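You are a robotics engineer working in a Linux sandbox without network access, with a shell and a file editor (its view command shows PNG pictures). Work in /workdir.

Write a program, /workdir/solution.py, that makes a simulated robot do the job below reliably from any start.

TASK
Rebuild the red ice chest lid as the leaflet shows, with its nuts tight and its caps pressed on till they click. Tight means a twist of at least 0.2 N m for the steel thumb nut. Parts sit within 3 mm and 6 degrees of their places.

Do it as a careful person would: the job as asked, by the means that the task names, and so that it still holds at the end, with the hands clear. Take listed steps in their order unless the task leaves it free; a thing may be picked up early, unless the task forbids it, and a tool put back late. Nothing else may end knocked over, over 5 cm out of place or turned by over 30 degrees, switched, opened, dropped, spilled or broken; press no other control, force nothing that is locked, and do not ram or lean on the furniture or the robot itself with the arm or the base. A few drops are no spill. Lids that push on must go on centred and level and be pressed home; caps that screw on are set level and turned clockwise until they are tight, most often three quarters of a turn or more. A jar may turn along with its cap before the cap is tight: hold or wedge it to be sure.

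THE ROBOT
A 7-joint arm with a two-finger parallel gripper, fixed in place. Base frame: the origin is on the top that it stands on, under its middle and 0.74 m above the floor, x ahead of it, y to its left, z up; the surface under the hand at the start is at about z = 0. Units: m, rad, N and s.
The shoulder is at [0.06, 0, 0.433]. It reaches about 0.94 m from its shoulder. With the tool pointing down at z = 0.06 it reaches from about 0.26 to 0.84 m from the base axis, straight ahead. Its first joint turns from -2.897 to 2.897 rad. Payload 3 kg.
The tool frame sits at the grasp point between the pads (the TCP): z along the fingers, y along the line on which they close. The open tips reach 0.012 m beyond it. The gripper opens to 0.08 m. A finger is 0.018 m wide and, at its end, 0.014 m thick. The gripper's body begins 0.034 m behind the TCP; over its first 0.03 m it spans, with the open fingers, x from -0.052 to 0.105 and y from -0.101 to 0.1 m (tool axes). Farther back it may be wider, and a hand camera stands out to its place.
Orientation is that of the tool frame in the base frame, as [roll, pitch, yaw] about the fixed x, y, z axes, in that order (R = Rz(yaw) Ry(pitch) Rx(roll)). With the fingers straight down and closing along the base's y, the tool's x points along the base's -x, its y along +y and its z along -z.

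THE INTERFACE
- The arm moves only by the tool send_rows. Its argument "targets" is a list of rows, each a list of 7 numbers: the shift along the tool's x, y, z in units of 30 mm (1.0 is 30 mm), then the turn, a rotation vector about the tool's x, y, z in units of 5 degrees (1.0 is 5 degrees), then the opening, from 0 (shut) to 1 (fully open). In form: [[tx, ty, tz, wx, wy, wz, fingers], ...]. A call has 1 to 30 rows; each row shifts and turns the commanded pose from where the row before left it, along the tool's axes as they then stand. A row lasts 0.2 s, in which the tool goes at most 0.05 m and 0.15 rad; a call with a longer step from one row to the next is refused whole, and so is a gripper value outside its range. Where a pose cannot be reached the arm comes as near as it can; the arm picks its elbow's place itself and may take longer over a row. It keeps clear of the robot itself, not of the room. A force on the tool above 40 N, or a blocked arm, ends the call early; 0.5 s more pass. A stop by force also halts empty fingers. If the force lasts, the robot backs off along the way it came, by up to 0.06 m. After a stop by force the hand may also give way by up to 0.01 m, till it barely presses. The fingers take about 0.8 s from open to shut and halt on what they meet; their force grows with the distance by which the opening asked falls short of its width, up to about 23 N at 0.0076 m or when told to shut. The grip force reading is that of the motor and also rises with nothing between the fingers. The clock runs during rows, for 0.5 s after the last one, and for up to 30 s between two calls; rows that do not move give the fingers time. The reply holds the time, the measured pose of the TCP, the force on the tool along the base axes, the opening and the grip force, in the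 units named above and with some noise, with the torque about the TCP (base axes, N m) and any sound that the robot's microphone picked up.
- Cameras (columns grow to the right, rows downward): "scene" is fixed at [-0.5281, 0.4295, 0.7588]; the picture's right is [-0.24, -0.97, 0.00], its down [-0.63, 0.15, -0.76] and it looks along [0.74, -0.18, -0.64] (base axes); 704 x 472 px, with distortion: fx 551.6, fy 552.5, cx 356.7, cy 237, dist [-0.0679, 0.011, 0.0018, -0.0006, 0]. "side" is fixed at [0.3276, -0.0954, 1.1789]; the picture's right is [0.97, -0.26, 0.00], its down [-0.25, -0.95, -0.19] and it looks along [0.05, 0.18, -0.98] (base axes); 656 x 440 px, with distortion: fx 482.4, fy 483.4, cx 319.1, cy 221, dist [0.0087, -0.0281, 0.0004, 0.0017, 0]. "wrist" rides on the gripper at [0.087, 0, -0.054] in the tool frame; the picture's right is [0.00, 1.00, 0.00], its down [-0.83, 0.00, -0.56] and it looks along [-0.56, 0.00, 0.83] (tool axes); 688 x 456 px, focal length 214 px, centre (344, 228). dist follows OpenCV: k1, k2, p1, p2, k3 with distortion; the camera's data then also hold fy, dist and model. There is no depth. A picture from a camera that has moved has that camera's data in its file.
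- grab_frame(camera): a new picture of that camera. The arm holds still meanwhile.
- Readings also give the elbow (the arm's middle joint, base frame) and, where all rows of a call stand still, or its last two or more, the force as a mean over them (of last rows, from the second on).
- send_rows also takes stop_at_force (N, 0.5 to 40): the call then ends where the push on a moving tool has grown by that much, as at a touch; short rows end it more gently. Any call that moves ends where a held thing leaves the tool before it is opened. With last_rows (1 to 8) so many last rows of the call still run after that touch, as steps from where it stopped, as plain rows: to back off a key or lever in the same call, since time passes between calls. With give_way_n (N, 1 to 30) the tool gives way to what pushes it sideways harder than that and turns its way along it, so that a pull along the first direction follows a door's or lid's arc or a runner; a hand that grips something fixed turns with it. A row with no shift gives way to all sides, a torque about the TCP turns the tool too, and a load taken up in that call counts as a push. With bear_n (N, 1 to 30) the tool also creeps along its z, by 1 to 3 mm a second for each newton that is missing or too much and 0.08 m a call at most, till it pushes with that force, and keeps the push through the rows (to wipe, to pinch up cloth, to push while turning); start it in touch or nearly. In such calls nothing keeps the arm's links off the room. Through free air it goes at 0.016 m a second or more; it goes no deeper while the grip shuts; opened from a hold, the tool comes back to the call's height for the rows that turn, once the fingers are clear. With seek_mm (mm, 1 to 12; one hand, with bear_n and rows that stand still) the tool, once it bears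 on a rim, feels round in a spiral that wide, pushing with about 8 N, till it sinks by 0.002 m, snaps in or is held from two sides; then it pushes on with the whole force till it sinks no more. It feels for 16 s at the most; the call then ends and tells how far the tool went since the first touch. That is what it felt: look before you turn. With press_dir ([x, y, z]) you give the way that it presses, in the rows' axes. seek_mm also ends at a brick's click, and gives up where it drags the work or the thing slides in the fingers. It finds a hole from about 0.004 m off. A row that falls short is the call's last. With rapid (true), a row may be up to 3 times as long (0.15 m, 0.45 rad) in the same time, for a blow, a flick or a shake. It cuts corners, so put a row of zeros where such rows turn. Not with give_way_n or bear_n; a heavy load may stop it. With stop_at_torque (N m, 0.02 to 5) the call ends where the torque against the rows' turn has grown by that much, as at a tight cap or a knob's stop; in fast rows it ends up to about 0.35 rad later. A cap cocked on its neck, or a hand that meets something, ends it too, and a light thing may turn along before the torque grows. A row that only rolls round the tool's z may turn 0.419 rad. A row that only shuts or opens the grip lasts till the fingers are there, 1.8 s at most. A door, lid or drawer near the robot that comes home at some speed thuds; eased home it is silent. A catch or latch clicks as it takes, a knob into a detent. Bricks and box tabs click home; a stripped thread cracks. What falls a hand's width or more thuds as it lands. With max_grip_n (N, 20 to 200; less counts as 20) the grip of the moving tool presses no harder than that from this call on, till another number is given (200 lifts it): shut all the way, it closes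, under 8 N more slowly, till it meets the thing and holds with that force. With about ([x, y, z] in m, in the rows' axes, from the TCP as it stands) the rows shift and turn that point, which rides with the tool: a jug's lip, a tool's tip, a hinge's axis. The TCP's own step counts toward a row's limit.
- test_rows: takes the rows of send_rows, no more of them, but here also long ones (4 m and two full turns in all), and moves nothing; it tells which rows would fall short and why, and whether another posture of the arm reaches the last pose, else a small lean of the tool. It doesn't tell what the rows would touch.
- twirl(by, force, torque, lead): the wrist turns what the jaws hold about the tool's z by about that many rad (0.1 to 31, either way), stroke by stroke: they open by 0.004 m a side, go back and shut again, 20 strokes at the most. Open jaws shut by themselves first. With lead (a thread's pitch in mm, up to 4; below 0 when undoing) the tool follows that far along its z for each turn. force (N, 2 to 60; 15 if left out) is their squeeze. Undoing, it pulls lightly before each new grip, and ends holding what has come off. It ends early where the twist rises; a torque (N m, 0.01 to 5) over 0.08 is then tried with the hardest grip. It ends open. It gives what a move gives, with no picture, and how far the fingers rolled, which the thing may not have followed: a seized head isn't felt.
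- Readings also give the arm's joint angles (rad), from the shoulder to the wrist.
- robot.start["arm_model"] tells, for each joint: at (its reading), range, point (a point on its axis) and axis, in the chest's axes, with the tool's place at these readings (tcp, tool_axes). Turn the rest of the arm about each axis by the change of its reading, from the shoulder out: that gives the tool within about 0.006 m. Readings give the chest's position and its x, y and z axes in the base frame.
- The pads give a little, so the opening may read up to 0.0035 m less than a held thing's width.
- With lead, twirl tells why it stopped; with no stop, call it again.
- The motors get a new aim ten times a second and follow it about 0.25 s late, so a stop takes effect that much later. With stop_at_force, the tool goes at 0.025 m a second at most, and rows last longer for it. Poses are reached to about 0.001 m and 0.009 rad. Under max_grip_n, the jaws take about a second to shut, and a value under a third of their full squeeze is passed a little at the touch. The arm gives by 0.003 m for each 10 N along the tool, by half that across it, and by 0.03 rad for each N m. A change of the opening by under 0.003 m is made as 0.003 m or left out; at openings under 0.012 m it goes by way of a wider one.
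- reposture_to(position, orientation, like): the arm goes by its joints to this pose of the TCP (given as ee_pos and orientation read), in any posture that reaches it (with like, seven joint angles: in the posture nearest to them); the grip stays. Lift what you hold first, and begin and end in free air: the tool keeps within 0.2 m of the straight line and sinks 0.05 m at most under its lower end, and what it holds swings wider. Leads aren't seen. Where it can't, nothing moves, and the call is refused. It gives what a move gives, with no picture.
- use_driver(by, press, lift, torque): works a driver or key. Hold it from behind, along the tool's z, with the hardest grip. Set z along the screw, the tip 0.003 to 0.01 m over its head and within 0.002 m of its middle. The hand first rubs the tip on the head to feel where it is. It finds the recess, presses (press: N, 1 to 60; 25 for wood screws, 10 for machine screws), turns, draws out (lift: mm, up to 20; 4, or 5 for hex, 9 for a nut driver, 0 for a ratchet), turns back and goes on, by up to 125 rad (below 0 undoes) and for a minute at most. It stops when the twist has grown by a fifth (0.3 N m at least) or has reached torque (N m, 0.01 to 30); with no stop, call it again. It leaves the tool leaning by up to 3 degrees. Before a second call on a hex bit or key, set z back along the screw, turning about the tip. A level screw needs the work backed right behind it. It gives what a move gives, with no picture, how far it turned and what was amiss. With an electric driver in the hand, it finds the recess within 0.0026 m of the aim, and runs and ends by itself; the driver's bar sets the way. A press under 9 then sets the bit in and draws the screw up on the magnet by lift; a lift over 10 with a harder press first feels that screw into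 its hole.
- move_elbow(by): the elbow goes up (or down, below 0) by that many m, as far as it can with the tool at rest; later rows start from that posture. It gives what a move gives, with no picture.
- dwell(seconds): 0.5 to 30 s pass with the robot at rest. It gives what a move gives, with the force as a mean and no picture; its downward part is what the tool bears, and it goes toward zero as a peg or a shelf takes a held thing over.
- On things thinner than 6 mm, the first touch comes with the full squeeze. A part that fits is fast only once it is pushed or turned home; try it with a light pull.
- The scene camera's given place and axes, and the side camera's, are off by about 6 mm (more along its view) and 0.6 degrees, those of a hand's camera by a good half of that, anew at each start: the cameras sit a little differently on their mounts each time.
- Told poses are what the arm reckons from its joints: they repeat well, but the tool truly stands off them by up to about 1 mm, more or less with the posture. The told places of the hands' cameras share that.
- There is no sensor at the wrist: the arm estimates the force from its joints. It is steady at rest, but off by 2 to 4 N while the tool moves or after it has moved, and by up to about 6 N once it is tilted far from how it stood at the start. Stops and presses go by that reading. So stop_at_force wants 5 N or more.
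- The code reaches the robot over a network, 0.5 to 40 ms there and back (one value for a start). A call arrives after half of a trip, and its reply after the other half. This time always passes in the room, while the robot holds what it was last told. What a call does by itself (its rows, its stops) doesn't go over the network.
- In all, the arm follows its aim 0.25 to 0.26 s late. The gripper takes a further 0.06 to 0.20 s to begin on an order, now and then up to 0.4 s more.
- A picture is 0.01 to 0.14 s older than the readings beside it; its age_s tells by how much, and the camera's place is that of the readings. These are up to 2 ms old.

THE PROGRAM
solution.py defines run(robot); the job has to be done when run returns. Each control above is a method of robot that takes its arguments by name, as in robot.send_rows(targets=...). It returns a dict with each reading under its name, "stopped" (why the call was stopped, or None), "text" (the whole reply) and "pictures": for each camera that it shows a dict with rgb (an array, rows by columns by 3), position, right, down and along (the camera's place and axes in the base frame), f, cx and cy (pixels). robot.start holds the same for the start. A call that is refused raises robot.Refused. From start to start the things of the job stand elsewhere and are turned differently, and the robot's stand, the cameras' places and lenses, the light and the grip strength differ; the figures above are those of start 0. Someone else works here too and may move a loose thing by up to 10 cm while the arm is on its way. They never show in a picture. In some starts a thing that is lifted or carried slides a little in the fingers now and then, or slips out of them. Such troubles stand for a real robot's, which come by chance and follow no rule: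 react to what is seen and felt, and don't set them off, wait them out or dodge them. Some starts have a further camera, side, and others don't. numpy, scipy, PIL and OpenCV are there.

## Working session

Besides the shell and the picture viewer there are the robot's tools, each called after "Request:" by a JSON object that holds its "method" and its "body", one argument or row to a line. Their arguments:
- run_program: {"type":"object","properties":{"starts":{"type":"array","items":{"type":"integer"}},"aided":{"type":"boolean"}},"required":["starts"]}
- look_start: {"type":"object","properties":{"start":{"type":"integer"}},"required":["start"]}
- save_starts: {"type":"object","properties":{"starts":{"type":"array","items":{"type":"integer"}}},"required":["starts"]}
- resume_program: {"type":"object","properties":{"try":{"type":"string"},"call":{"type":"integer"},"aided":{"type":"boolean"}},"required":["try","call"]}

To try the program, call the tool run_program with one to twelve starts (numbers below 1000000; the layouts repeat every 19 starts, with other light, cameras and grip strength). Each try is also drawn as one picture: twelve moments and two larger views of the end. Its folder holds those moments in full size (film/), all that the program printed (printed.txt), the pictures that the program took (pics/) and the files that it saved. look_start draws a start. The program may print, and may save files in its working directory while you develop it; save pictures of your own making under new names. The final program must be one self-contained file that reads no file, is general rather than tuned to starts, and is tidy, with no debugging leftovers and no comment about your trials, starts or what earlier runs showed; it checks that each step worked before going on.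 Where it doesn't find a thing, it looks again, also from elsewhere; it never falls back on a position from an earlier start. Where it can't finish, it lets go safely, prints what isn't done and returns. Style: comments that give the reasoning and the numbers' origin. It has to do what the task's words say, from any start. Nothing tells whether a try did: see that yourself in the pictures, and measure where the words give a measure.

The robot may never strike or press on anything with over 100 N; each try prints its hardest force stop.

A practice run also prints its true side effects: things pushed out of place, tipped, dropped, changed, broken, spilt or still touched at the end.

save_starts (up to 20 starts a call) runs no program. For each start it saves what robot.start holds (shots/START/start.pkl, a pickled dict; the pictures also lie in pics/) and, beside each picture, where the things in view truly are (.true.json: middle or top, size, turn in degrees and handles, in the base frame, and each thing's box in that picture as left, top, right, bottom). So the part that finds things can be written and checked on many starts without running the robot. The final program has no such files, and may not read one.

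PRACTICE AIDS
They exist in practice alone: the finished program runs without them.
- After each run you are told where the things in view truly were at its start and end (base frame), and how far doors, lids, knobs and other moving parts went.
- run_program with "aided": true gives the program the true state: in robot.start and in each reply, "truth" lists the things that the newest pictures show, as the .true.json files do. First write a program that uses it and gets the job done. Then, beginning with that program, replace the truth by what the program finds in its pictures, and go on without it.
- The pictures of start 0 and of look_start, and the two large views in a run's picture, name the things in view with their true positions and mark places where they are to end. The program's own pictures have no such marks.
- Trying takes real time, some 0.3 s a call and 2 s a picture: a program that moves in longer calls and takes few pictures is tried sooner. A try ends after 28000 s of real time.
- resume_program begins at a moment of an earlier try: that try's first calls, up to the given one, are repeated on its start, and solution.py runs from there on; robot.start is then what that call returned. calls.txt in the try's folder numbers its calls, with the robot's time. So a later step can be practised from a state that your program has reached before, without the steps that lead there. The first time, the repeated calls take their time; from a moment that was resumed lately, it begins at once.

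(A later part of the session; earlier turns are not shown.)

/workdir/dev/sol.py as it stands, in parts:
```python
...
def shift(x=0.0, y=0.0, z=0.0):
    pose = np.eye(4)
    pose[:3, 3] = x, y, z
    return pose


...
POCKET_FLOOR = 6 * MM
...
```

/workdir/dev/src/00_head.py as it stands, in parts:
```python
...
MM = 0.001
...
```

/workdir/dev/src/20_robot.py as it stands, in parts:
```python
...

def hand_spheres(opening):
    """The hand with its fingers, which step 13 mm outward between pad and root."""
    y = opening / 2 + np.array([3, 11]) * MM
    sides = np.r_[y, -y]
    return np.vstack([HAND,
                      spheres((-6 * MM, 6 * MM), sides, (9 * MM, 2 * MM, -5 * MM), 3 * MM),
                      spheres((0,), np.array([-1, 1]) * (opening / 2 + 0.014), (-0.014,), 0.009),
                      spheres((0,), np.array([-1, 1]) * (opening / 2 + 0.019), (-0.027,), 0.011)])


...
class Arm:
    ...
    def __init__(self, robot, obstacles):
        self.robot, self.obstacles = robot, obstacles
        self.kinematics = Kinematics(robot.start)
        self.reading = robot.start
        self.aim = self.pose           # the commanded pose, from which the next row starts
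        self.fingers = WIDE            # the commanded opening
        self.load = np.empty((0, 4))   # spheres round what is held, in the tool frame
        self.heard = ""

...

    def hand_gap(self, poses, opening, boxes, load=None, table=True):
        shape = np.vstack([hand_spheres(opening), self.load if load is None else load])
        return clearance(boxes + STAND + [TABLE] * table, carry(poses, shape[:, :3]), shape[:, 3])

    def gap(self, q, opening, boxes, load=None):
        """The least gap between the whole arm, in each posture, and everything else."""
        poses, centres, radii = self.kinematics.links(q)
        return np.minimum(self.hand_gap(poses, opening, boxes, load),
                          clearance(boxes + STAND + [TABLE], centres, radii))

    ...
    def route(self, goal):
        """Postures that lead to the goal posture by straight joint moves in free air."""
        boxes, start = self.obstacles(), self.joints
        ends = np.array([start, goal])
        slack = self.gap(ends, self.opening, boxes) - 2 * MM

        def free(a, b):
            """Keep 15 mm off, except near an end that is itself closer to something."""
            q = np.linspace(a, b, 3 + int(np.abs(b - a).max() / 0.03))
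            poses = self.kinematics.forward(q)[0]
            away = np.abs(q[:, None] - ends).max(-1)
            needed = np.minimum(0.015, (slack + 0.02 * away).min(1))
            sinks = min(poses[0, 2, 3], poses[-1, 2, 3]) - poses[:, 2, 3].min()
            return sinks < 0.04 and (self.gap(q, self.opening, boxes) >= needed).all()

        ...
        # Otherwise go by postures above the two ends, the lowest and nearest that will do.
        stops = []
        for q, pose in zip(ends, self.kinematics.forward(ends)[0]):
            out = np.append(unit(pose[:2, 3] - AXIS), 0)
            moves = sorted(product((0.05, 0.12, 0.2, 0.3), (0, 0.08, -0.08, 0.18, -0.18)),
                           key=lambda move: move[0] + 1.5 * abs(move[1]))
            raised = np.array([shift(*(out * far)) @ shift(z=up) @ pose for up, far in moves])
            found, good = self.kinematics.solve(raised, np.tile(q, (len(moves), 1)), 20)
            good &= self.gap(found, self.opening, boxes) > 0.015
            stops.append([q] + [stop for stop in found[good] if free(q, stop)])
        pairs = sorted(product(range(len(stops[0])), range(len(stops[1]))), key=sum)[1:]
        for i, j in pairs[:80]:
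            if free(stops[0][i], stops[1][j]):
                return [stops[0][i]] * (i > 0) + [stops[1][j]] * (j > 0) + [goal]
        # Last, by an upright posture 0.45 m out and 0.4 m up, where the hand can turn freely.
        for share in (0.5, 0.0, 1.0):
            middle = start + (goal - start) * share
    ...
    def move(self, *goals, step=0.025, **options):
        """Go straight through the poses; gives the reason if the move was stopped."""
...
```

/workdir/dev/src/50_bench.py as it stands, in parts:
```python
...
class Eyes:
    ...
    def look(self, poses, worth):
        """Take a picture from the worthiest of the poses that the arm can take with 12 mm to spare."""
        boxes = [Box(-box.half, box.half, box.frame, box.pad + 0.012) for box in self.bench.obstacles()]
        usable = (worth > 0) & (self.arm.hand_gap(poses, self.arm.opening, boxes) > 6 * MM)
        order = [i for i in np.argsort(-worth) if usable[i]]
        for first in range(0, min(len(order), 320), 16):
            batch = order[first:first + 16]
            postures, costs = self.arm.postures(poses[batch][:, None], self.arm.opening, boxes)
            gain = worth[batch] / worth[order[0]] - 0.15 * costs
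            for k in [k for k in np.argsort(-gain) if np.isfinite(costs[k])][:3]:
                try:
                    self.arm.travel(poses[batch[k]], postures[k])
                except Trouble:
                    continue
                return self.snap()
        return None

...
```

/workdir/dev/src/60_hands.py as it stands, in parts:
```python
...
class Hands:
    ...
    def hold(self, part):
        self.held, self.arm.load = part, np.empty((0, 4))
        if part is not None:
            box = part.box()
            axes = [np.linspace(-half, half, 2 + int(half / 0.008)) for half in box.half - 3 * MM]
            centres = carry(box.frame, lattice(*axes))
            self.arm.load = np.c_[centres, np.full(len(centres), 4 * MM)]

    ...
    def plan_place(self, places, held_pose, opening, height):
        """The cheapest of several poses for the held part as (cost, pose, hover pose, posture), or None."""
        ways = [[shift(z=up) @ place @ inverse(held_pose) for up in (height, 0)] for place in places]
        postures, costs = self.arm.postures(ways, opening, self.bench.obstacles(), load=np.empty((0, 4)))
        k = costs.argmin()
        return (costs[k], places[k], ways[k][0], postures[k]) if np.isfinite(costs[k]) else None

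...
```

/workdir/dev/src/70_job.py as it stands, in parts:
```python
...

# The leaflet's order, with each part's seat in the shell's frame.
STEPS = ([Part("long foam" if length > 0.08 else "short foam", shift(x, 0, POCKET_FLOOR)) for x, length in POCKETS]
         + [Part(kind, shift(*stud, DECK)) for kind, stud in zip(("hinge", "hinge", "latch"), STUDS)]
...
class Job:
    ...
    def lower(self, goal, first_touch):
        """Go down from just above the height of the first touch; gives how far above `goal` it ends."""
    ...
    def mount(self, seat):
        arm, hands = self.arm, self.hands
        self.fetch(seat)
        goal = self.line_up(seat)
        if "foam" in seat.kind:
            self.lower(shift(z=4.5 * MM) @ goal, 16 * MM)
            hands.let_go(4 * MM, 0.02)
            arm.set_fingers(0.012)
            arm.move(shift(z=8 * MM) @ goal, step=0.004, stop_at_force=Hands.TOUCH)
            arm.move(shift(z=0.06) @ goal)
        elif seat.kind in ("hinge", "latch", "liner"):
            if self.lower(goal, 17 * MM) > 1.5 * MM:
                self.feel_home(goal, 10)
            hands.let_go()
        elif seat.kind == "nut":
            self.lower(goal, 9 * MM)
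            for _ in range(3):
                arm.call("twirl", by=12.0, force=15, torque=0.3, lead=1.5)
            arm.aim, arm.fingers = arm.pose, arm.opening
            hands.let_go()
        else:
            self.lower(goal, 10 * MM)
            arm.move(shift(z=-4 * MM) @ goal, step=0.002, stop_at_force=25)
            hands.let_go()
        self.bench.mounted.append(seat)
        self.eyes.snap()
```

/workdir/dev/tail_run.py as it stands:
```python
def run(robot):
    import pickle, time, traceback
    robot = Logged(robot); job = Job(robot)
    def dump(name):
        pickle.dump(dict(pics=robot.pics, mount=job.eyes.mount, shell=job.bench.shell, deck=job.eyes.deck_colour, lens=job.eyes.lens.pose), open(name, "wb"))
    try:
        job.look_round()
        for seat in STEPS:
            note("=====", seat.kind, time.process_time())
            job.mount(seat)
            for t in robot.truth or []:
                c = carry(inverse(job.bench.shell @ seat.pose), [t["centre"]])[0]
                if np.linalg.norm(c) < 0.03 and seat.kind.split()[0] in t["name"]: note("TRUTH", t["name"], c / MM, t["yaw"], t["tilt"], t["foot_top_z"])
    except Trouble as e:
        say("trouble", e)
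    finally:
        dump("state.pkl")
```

```bash
cd /workdir; python3 - <<'E'
p='/workdir/dev/src/20_robot.py'; s=open(p).read()
s=s.replace('''    def hand_gap(self, poses, opening, boxes, load=None, table=True):
        shape = np.vstack([hand_spheres(opening), self.load if load is None else load])''','''    def hand_gap(self, poses, opening, boxes, load=NOTHING, table=True):
        shape = np.vstack([hand_spheres(opening), load])''')
s=s.replace("boxes, load=None)","boxes, load=NOTHING)").replace("self.load = np.empty((0, 4))  ","self.load = NOTHING           ")
s=s.replace("self.gap(ends, self.opening, boxes)","self.gap(ends, self.opening, boxes, self.load)").replace("self.gap(q, self.opening, boxes) >=","self.gap(q, self.opening, boxes, self.load) >=").replace("self.gap(found, self.opening, boxes)","self.gap(found, self.opening, boxes, self.load)")
s=s.replace("def hand_spheres(","NOTHING = np.empty((0, 4))\n\n\ndef hand_spheres(").replace("# wrist\n\n\nNOTHING","# wrist\nNOTHING")
open(p,'w').write(s)
p='/workdir/dev/src/60_hands.py'; s=open(p).read()
s=s.replace(", load=np.empty((0, 4)))",")").replace("part, np.empty((0, 4))","part, NOTHING")
open(p,'w').write(s)
p='/workdir/dev/src/50_bench.py'; s=open(p).read()
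s=s.replace("self.arm.hand_gap(poses, self.arm.opening, boxes) >","self.arm.hand_gap(poses, self.arm.opening, boxes, self.arm.load) >").replace("poses[batch][:, None], self.arm.opening, boxes)","poses[batch][:, None], self.arm.opening, boxes, self.arm.load)")
open(p,'w').write(s)
p='/workdir/dev/src/70_job.py'; s=open(p).read()
s=s.replace("shift(x, 0, POCKET_FLOOR))","shift(x, 0, POCKET_FLOOR + FOAM_SHORT))").replace("\n# The leaflet's order","FOAM_SHORT = 4.5 * MM        # foam is let go this far above its pocket's floor, the fingertips above the deck\n\n# The leaflet's order")
s=s.replace("self.lower(shift(z=4.5 * MM) @ goal, 16 * MM)","self.lower(goal, 16 * MM)").replace("arm.move(shift(z=8 * MM) @ goal, step","arm.move(shift(z=3 * MM) @ goal, step")
open(p,'w').write(s)
E
bash dev/build.sh dev/tail_log.py dev/tail_run.py
```

```text
(no output)
```

Request:
{"method": "run_program", "body": {
  "starts": [17],
  "aided": true
}}

```text
start 17: the program ran to its end; ended at 848 s after 335 calls; force stops 1, the hardest at 40 N; side effects: none; picture: runs/012_start17/film.png
truly, at the start (base frame, m): long foam block middle [0.439, -0.49, 0.015], turned -31.0 degrees; short foam block middle [0.423, -0.178, 0.015], turned -1.0 degrees; short foam block middle [0.112, -0.568, 0.015], turned -55.0 degrees; long foam block middle [0.44, -0.371, 0.015], turned -9.0 degrees; lid liner middle [0.293, -0.025, 0.016], turned 0.0 degrees; hinge leaf middle [0.065, -0.368, 0.006], turned -161.0 degrees; hinge leaf middle [0.195, -0.723, 0.006], turned 123.0 degrees; latch catch middle [0.306, -0.535, 0.008], turned 108.0 degrees; steel thumb nut middle [0.54, -0.545, 0.009], turned -131.0 degrees; steel thumb nut middle [0.526, -0.664, 0.009],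 turned 66.0 degrees; steel thumb nut middle [-0.011, -0.402, 0.009], turned -29.0 degrees; press cap middle [0.396, -0.686, 0.009], turned -70.0 degrees; press cap middle [0.086, -0.302, 0.009], turned -107.0 degrees; press cap middle [0.465, -0.63, 0.009], turned -105.0 degrees; press cap middle [0.418, -0.639, 0.009], turned 142.0 degrees; lid shell middle [0.26, -0.31, 0.022], turned -90.0 degrees
truly, at the end (base frame, m): long foam block middle [0.26, -0.223, 0.023], turned -90.0 degrees; short foam block middle [0.26, -0.34, 0.023], turned -89.0 degrees; short foam block middle [0.26, -0.281, 0.023], turned -89.0 degrees; long foam block middle [0.261, -0.398, 0.023], turned 91.0 degrees; lid liner middle [0.261, -0.31, 0.042], turned 91.0 degrees; hinge leaf middle [0.345, -0.225, 0.032], turned -90.0 degrees; hinge leaf middle [0.347, -0.395, 0.032], turned -89.0 degrees; latch catch middle [0.172, -0.312, 0.034], turned -89.0 degrees; steel thumb nut middle [0.184, -0.311, 0.043], turned -38.0 degrees; steel thumb nut middle [0.339, -0.395, 0.043], turned 173.0 degrees; steel thumb nut middle [0.337, -0.225, 0.043], turned 126.0 degrees; press cap middle [0.23, -0.44, 0.039], turned -42.0 degrees; press cap middle [0.294, -0.439, 0.039], turned -61.0 degrees; press cap middle [0.291, -0.181, 0.039], turned -164.0 degrees; press cap middle [0.227, -0.182, 0.039], turned -9.0 degrees; lid shell middle [0.261, -0.311, 0.022], turned -89.0 degrees
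```

View /workdir/runs/012_start17/film.png

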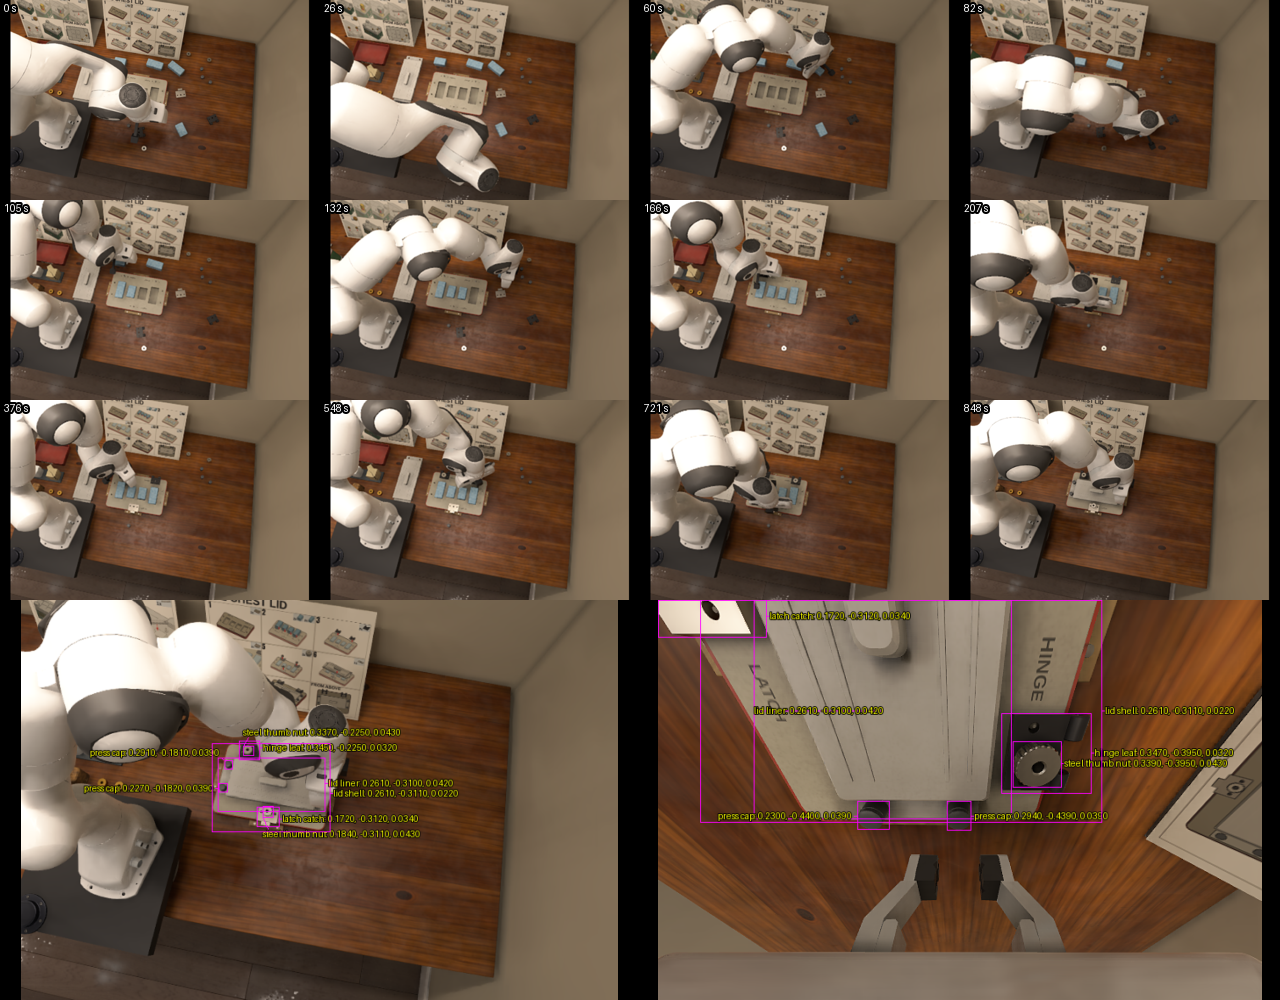

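```bash
cd /workdir; grep -E "^#" runs/012_start17/log.txt | cut -c1-150
```

```text
# study 0.99 284
# study 1.0 269
# study 0.97 259
# study 1.0 235
# study 1.0 244
# ===== long foam 17.089462414
# inspect long foam {'long foam': (0.66, 58)} [-0.82 -1.37]
# held 0.56 30 [ -3.71  -0.01   3.96 -59.55] [0.39 0.34 0.43 5.57]
# held 0.57 31 [ -3.89   0.06   3.66 -58.85] [0.36 0.28 0.4  5.35]
# shell 0.99 193 [ 0.25  0.23  0.54 -0.34] [0.11 0.07 0.1  0.99]
# above [ 0.02 -0.12  0.1 ] [ 0.03  0.   -0.22]
# down [-0.48 -0.33  1.1 ] [ 0.03  0.   -0.22]
# TRUTH long foam block [ 0.57 -0.4  12.5 ] -90.0 0 [0.008, 0.038]
# ===== short foam 18.415632371
# inspect short foam {'short foam': (0.58, 44)} [-0.92 -2.2 ]
# held 0.61 23 [-3.93 -0.03 -0.17 37.15] [0.47 0.41 0.45 6.73]
# held 0.66 29 [  -1.98    0.13   -0.65 -105.27] [0.46 0.27 0.41 6.96]
# shell 0.97 183 [ 0.08  0.81  0.3  -3.93] [0.1  0.06 0.09 0.8 ]
# above [ 0.19 -0.39 -0.  ] [-0.09  0.06 -0.14]
# down [ 0.16  0.11 -4.7 ] [ 0.03  0.06 -0.14]
# TRUTH short foam block [ 0.57 -0.58 12.5 ] -90.0 0 [0.008, 0.038]
# ===== short foam 19.649036774
# inspect short foam {'short foam': (0.54, 44)} [-1.14 -0.88]
# held 0.78 43 [  -1.62    0.04   -0.15 -134.56] [0.42 0.45 0.35 6.55]
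# held 0.77 41 [-4.86  0.04  3.09 51.4 ] [0.47 0.43 0.4  6.49]
# shell 1.0 77 [ 0.25  0.59  0.14 -5.63] [0.29 0.1  0.12 1.85]
# above [-0.04  0.11  0.1 ] [-0.02  0.11 -0.04]
# down [-0.74  0.01  0.6 ] [-0.02  0.11 -0.04]
# TRUTH short foam block [ 0.57  0.23 12.5 ] -90.0 0 [0.008, 0.038]
# ===== long foam 20.280862455
# inspect long foam {'long foam': (0.63, 69)} [1.34 1.38]
# held 0.21 11 [-3.02  0.14 -2.99 11.12] [0.54 0.32 0.56 7.92]
# inspect long foam {'long foam': (0.66, 58)} [-0.18 -1.95]
# held 0.53 30 [ -3.4   -0.46   3.44 -59.32] [0.33 0.22 0.39 5.1 ]
# held 0.57 31 [ -1.29   0.06  -1.51 -85.34] [0.34 0.23 0.37 5.05]
# shell 0.97 98 [-0.3   0.46 -0.21 -3.36] [0.14 0.08 0.13 1.16]
# above [ 0.32 -0.27 -0.5 ] [ 0.09 -0.06 -0.1 ]
# down [-0.17  0.33  1.4 ] [ 0.09 -0.06 -0.1 ]
# TRUTH long foam block [-0.43 -0.95 12.5 ] 90.0 0 [0.008, 0.038]
# ===== hinge 21.687544298
# inspect hinge {'hinge': (0.89, 178)} [0.33 0.78]
# held 0.82 105 [ -2.19   0.69   1.33 -15.53] [ 0.9   0.16  0.72 10.92]
# held 0.8 99 [-2.3   0.35  0.56 -3.88] [0.73 0.13 0.59 9.38]
# shell 1.0 66 [ 0.38  0.76  0.37 -2.35] [0.19 0.32 0.31 1.93]
# above [0.2  0.34 0.4 ] [ 0.09 -0.   -0.05]
# down [-0.1  -0.06  0.2 ] [ 0.09 -0.   -0.05]
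# TRUTH hinge leaf [0.34 9.59 6.  ] -90.0 0 [0.026, 0.038]
# ===== hinge 22.138449192
# inspect hinge {'hinge': (0.81, 168)} [-0.96 -0.47]
# held 0.77 115 [-1.93  0.02  0.67 -5.81] [0.37 0.11 0.31 8.51]
# held 0.83 125 [ 0.01 -0.38  0.84  3.73] [0.26 0.09 0.22 5.84]
# shell 0.98 94 [-0.01  0.55 -0.14 -3.73] [0.27 0.19 0.16 1.99]
# above [0.05 0.03 0.1 ] [-0.09 -0.11  0.08]
# down [-0.25 -0.37 -0.1 ] [-0.09 -0.11  0.08]
# TRUTH hinge leaf [-0.66  9.06  6.  ] -90.0 0 [0.026, 0.038]
# ===== latch 22.571628208
# inspect latch {'latch': (0.88, 168)} [-0.36 -0.89]
# held 0.83 111 [-1.3   0.18  0.48 -4.4 ] [0.88 0.15 0.67 9.27]
# held 0.85 117 [ -0.91  -0.12   1.14 -10.12] [0.78 0.17 0.61 8.88]
# shell 0.97 77 [ 0.    0.88 -0.16 -4.2 ] [0.13 0.2  0.1  2.  ]
# above [ 0.19 -0.15  0.3 ] [-0.09  0.06 -0.29]
# down [-0.41  0.25  0.1 ] [ 0.02  0.06 -0.29]
# TRUTH latch catch [-0.2  -9.67  8.  ] -90.0 0 [0.026, 0.041]
# ===== nut 23.641008962
# inspect nut {'nut': (0.83, 78), 'cap': (0.27, 14)} [-0.83 -0.87]
# held 0.53 28 [  0.09  -0.05   0.46 -54.31] [ 1.44  0.26  1.06 19.15]
# held 0.62 33 [ 0.59 -0.02 -0.32  5.87] [ 0.89  0.23  0.67 13.59]
# shell 1.0 87 [-0.13  1.16  0.29 -4.12] [0.16 0.25 0.27 2.09]
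# above [ 0.25 -0.13  0.5 ] [ 0.02  0.17 -0.26]
# down [-0.16 -0.27 -5.7 ] [ 0.02  0.17 -0.26]
# TRUTH steel thumb nut [-0.69 -1.4   9.  ] 125.0 0 [0.034, 0.052]
# ===== nut 24.94116859
# inspect nut {'nut': (0.62, 65), 'cap': (0.38, 20)} [-0.04  0.63]
# held 0.73 43 [ -0.66  -0.09   0.22 -15.29] [ 1.34  0.27  0.88 12.46]
# inspect nut {'nut': (0.74, 68), 'cap': (0.31, 16)} [0.34 0.99]
# held 0.53 30 [ -3.06   0.26   1.44 -32.45] [ 1.42  0.26  1.03 18.47]
# held 0.62 35 [ 0.55  0.3  -1.08 10.27] [ 0.92  0.25  0.69 12.67]
# shell 1.0 63 [-0.14 -1.   -0.15  3.64] [0.33 0.13 0.21 2.52]
# above [-0.3   0.12 -0.2 ] [-0.09 -0.11  0.3 ]
# down [-0.44  0.15 -5.5 ] [-0.09 -0.11  0.3 ]
# TRUTH steel thumb nut [ 0.31 -1.94  9.  ] 172.0 0 [0.034, 0.052]
# ===== nut 28.028738177
# inspect nut {'nut': (0.75, 69), 'cap': (0.37, 19)} [0.43 0.93]
# held 0.52 26 [ -2.29   0.35   0.79 -29.83] [ 1.33  0.26  0.87 23.14]
# inspect nut {'nut': (0.71, 65), 'cap': (0.31, 16)} [0.6  0.09]
# held 0.53 30 [ -1.38   0.26   0.64 -22.8 ] [ 1.42  0.26  1.02 18.04]
# held 0.54 30 [ 0.18  0.3  -0.29 -0.18] [ 0.91  0.22  0.67 15.31]
# shell 0.98 47 [-0.11 -0.58 -0.17 -5.81] [0.75 0.24 0.23 3.1 ]
# above [ 0.27  0.41 -0.3 ] [-0.09 -0.11  0.06]
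# down [ 0.17 -0.09 -5.9 ] [-0.09 -0.23  0.06]
# TRUTH steel thumb nut [-1.17 -0.67  9.  ] -39.0 0 [0.034, 0.052]
# ===== liner 30.159049036
# inspect liner {'liner': (0.79, 117)} [ 1.68 -1.2 ]
# held 0.77 51 [-1.45 -0.57  0.25 -2.38] [0.71 0.07 0.17 2.61]
# held 0.81 54 [-1.36  0.38  0.04 -2.73] [0.49 0.07 0.18 2.44]
# shell 0.0 0 [0. 0. 0. 0.] [1.5  1.5  1.   8.73]
# above [ 0.09 -0.27  0.2 ] [-0.09  0.11  0.05]
# down [  0.75  -0.77 -12.5 ] [0.09 0.06 0.4 ]
# TRUTH lid liner [-0.93  0.33 16.  ] 91.0 0 [0.026, 0.058]
# ===== cap 32.309298738
# inspect cap {'nut': (0.47, 44), 'cap': (0.98, 51)} [-0.13 -1.34]
# held 0.77 10 [ 0.69  0.05 -0.19 -6.6 ] [ 2.21  0.47  1.48 37.3 ]
# held 0.92 11 [-5.03 -0.02  2.12 96.71] [ 1.66  0.47  1.19 32.25]
# shell 1.0 37 [-0.5   0.92 -0.17  9.17] [0.4  0.24 0.18 3.18]
# above [0.29 0.01 0.1 ] [-0.09 -0.06  0.03]
# down [ 0.98  0.32 -0.1 ] [-0.09 -0.06  0.03]
# TRUTH press cap [-1.03 -0.27  9.  ] -9.0 0 [0.03, 0.047]
# ===== cap 34.182760806
# inspect cap {'nut': (0.32, 30), 'cap': (0.96, 50)} [ 0.46 -0.71]
# held 1.0 13 [ -2.65   0.07   2.06 -42.22] [ 1.81  0.45  1.28 33.13]
# held 1.0 13 [ -3.89   0.11   3.23 -25.56] [ 1.45  0.42  1.04 33.14]
# shell 1.0 47 [-1.41  0.65  0.05  3.29] [0.26 0.45 0.35 3.04]
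# above [ 0.48 -0.09  0.6 ] [-0.09 -0.06  0.18]
# down [-0.52 -0.09 -1.3 ] [-0.09 -0.06  0.18]
# TRUTH press cap [-0.83 -0.27  9.  ] -164.0 0 [0.03, 0.047]
# ===== cap 36.488136341
# inspect cap {'nut': (0.39, 37), 'cap': (0.98, 51)} [-0.61  0.97]
# held 0.85 11 [   0.93    0.08    1.61 -128.16] [ 2.06  0.46  1.41 37.76]
# held 0.69 9 [ 0.24  0.06 -0.15 39.94] [ 2.53  0.46  1.66 32.34]
# shell 1.0 37 [-0.85  0.49 -0.08  3.21] [0.38 0.24 0.19 3.19]
# above [-0.34  0.42 -0.3 ] [0.21 0.   0.07]
# down [ 0.77 -0.07 -6.9 ] [0.21 0.06 0.07]
# TRUTH press cap [0.97 0.92 9.  ] -42.0 0 [0.03, 0.047]
# ===== cap 37.622574266
# inspect cap {'nut': (0.39, 37), 'cap': (0.79, 41)} [ 1.52 -1.23]
# held 0.62 8 [ 0.4  -0.04  0.04  8.93] [ 2.44  0.47  1.63 36.22]
# held 0.62 8 [-0.18  0.03  0.06 45.22] [ 3.3   0.46  2.14 36.97]
# shell 1.0 36 [ 0.65  0.27 -0.17  5.91] [0.43 0.22 0.18 3.33]
# above [-0.11  0.29 -0.1 ] [-0.09  0.11 -0.07]
# down [ 0.8 -0.1 -1.4] [-0.02  0.17 -0.07]
# TRUTH press cap [0.17 0.92 9.  ] -61.0 0 [0.03, 0.047]
```

```bash
cd /workdir && ls -la . dev dev/src runs && wc -l dev/src/*.py && cat dev/build.sh
```

```text
.:
total 136
drwxr-xr-x  7 agent agent  4096 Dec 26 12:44 .
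drwxr-xr-x 22 root  root   4096 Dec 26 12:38 ..
drwxr-xr-x  3 agent agent  4096 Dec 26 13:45 dev
drwxr-xr-x  2 agent agent  4096 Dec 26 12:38 pics
drwxr-xr-x 21 agent agent  4096 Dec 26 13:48 runs
drwxr-xr-x 21 agent agent  4096 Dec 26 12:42 shots
-rw-r--r--  1 agent agent 78939 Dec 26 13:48 solution.py
drwxr-xr-x  3 agent agent  4096 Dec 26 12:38 start0
-rw-r--r--  1 agent agent 26479 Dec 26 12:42 starts.txt

dev:
total 172
drwxr-xr-x 3 agent agent  4096 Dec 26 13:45 .
drwxr-xr-x 7 agent agent  4096 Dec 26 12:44 ..
-rw-r--r-- 1 agent agent  1425 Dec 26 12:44 base0.py
-rwxr-xr-x 1 agent agent   255 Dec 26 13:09 build.sh
-rw-r--r-- 1 agent agent  1507 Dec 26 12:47 cam.py
-rw-r--r-- 1 agent agent  1328 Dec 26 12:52 coarse0.py
-rw-r--r-- 1 agent agent   768 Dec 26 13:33 data.py
-rw-r--r-- 1 agent agent  3385 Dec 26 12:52 fit0.py
-rw-r--r-- 1 agent agent   729 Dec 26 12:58 m1.py
-rw-r--r-- 1 agent agent   687 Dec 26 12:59 m2.py
-rw-r--r-- 1 agent agent  1260 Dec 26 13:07 m3.py
-rw-r--r-- 1 agent agent   438 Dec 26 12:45 mont.py
-rw-r--r-- 1 agent agent   761 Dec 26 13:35 show.py
-rw-r--r-- 1 agent agent 76355 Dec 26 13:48 sol.py
drwxr-xr-x 2 agent agent  4096 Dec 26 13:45 src
-rw-r--r-- 1 agent agent  1286 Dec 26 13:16 t_cal.py
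-rw-r--r-- 1 agent agent   923 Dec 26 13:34 t_carve.py
-rw-r--r-- 1 agent agent   818 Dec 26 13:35 t_close.py
-rw-r--r-- 1 agent agent  1102 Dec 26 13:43 t_det.py
-rw-r--r-- 1 agent agent  2228 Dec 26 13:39 t_dims.py
-rw-r--r-- 1 agent agent  1798 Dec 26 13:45 tail_log.py
-rw-r--r-- 1 agent agent   786 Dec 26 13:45 tail_run.py
-rw-r--r-- 1 agent agent  1163 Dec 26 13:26 tail_survey.py
-rw-r--r-- 1 agent agent   914 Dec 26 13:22 wallview.py
-rw-r--r-- 1 agent agent   716 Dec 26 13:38 x.py

dev/src:
total 100
drwxr-xr-x 2 agent agent  4096 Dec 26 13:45 .
drwxr-xr-x 3 agent agent  4096 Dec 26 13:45 ..
-rw-r--r-- 1 agent agent   580 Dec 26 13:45 00_head.py
-rw-r--r-- 1 agent agent  3119 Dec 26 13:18 10_geometry.py
-rw-r--r-- 1 agent agent 14886 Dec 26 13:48 20_robot.py
-rw-r--r-- 1 agent agent  6896 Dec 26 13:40 30_shapes.py
-rw-r--r-- 1 agent agent 13238 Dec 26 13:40 40_vision.py
-rw-r--r-- 1 agent agent  4728 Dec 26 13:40 45_finding.py
-rw-r--r-- 1 agent agent 15404 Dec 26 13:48 50_bench.py
-rw-r--r-- 1 agent agent 11615 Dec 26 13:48 60_hands.py
-rw-r--r-- 1 agent agent  5889 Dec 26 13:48 70_job.py

runs:
total 84
drwxr-xr-x 21 agent agent 4096 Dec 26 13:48 .
drwxr-xr-x  7 agent agent 4096 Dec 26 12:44 ..
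drwxr-xr-x  3 agent agent 4096 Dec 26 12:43 002_start17
drwxr-xr-x  4 agent agent 4096 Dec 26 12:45 003_start17
drwxr-xr-x  4 agent agent 4096 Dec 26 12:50 004_start17
drwxr-xr-x  4 agent agent 4096 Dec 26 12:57 005_start17
drwxr-xr-x  4 agent agent 4096 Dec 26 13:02 006_start7
drwxr-xr-x  4 agent agent 4096 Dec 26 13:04 007_start1
drwxr-xr-x  4 agent agent 4096 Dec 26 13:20 008_start17
drwxr-xr-x  4 agent agent 4096 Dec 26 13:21 008_start3
drwxr-xr-x  4 agent agent 4096 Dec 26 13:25 009_start3
drwxr-xr-x  4 agent agent 4096 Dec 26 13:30 010_start19
drwxr-xr-x  4 agent agent 4096 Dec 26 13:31 010_start20
drwxr-xr-x  4 agent agent 4096 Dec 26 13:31 010_start21
drwxr-xr-x  4 agent agent 4096 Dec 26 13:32 010_start22
drwxr-xr-x  4 agent agent 4096 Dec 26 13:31 010_start24
drwxr-xr-x  4 agent agent 4096 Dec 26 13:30 010_start25
drwxr-xr-x  4 agent agent 4096 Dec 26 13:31 010_start26
drwxr-xr-x  4 agent agent 4096 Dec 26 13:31 010_start27
drwxr-xr-x  4 agent agent 4096 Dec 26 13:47 011_start17
drwxr-xr-x  4 agent agent 4096 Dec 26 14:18 012_start17
   27 dev/src/00_head.py
   97 dev/src/10_geometry.py
  277 dev/src/20_robot.py
  140 dev/src/30_shapes.py
  262 dev/src/40_vision.py
   90 dev/src/45_finding.py
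  279 dev/src/50_bench.py
  206 dev/src/60_hands.py
  120 dev/src/70_job.py
 1498 total
#!/bin/bash
# build.sh [tail.py ...] : concatenates the sources (and optional development tails) into solution.py
cd /workdir; cat dev/src/*.py > dev/sol.py; cat dev/sol.py "$@" > solution.py; python3 -c "import ast;ast.parse(open('solution.py').read())"
```

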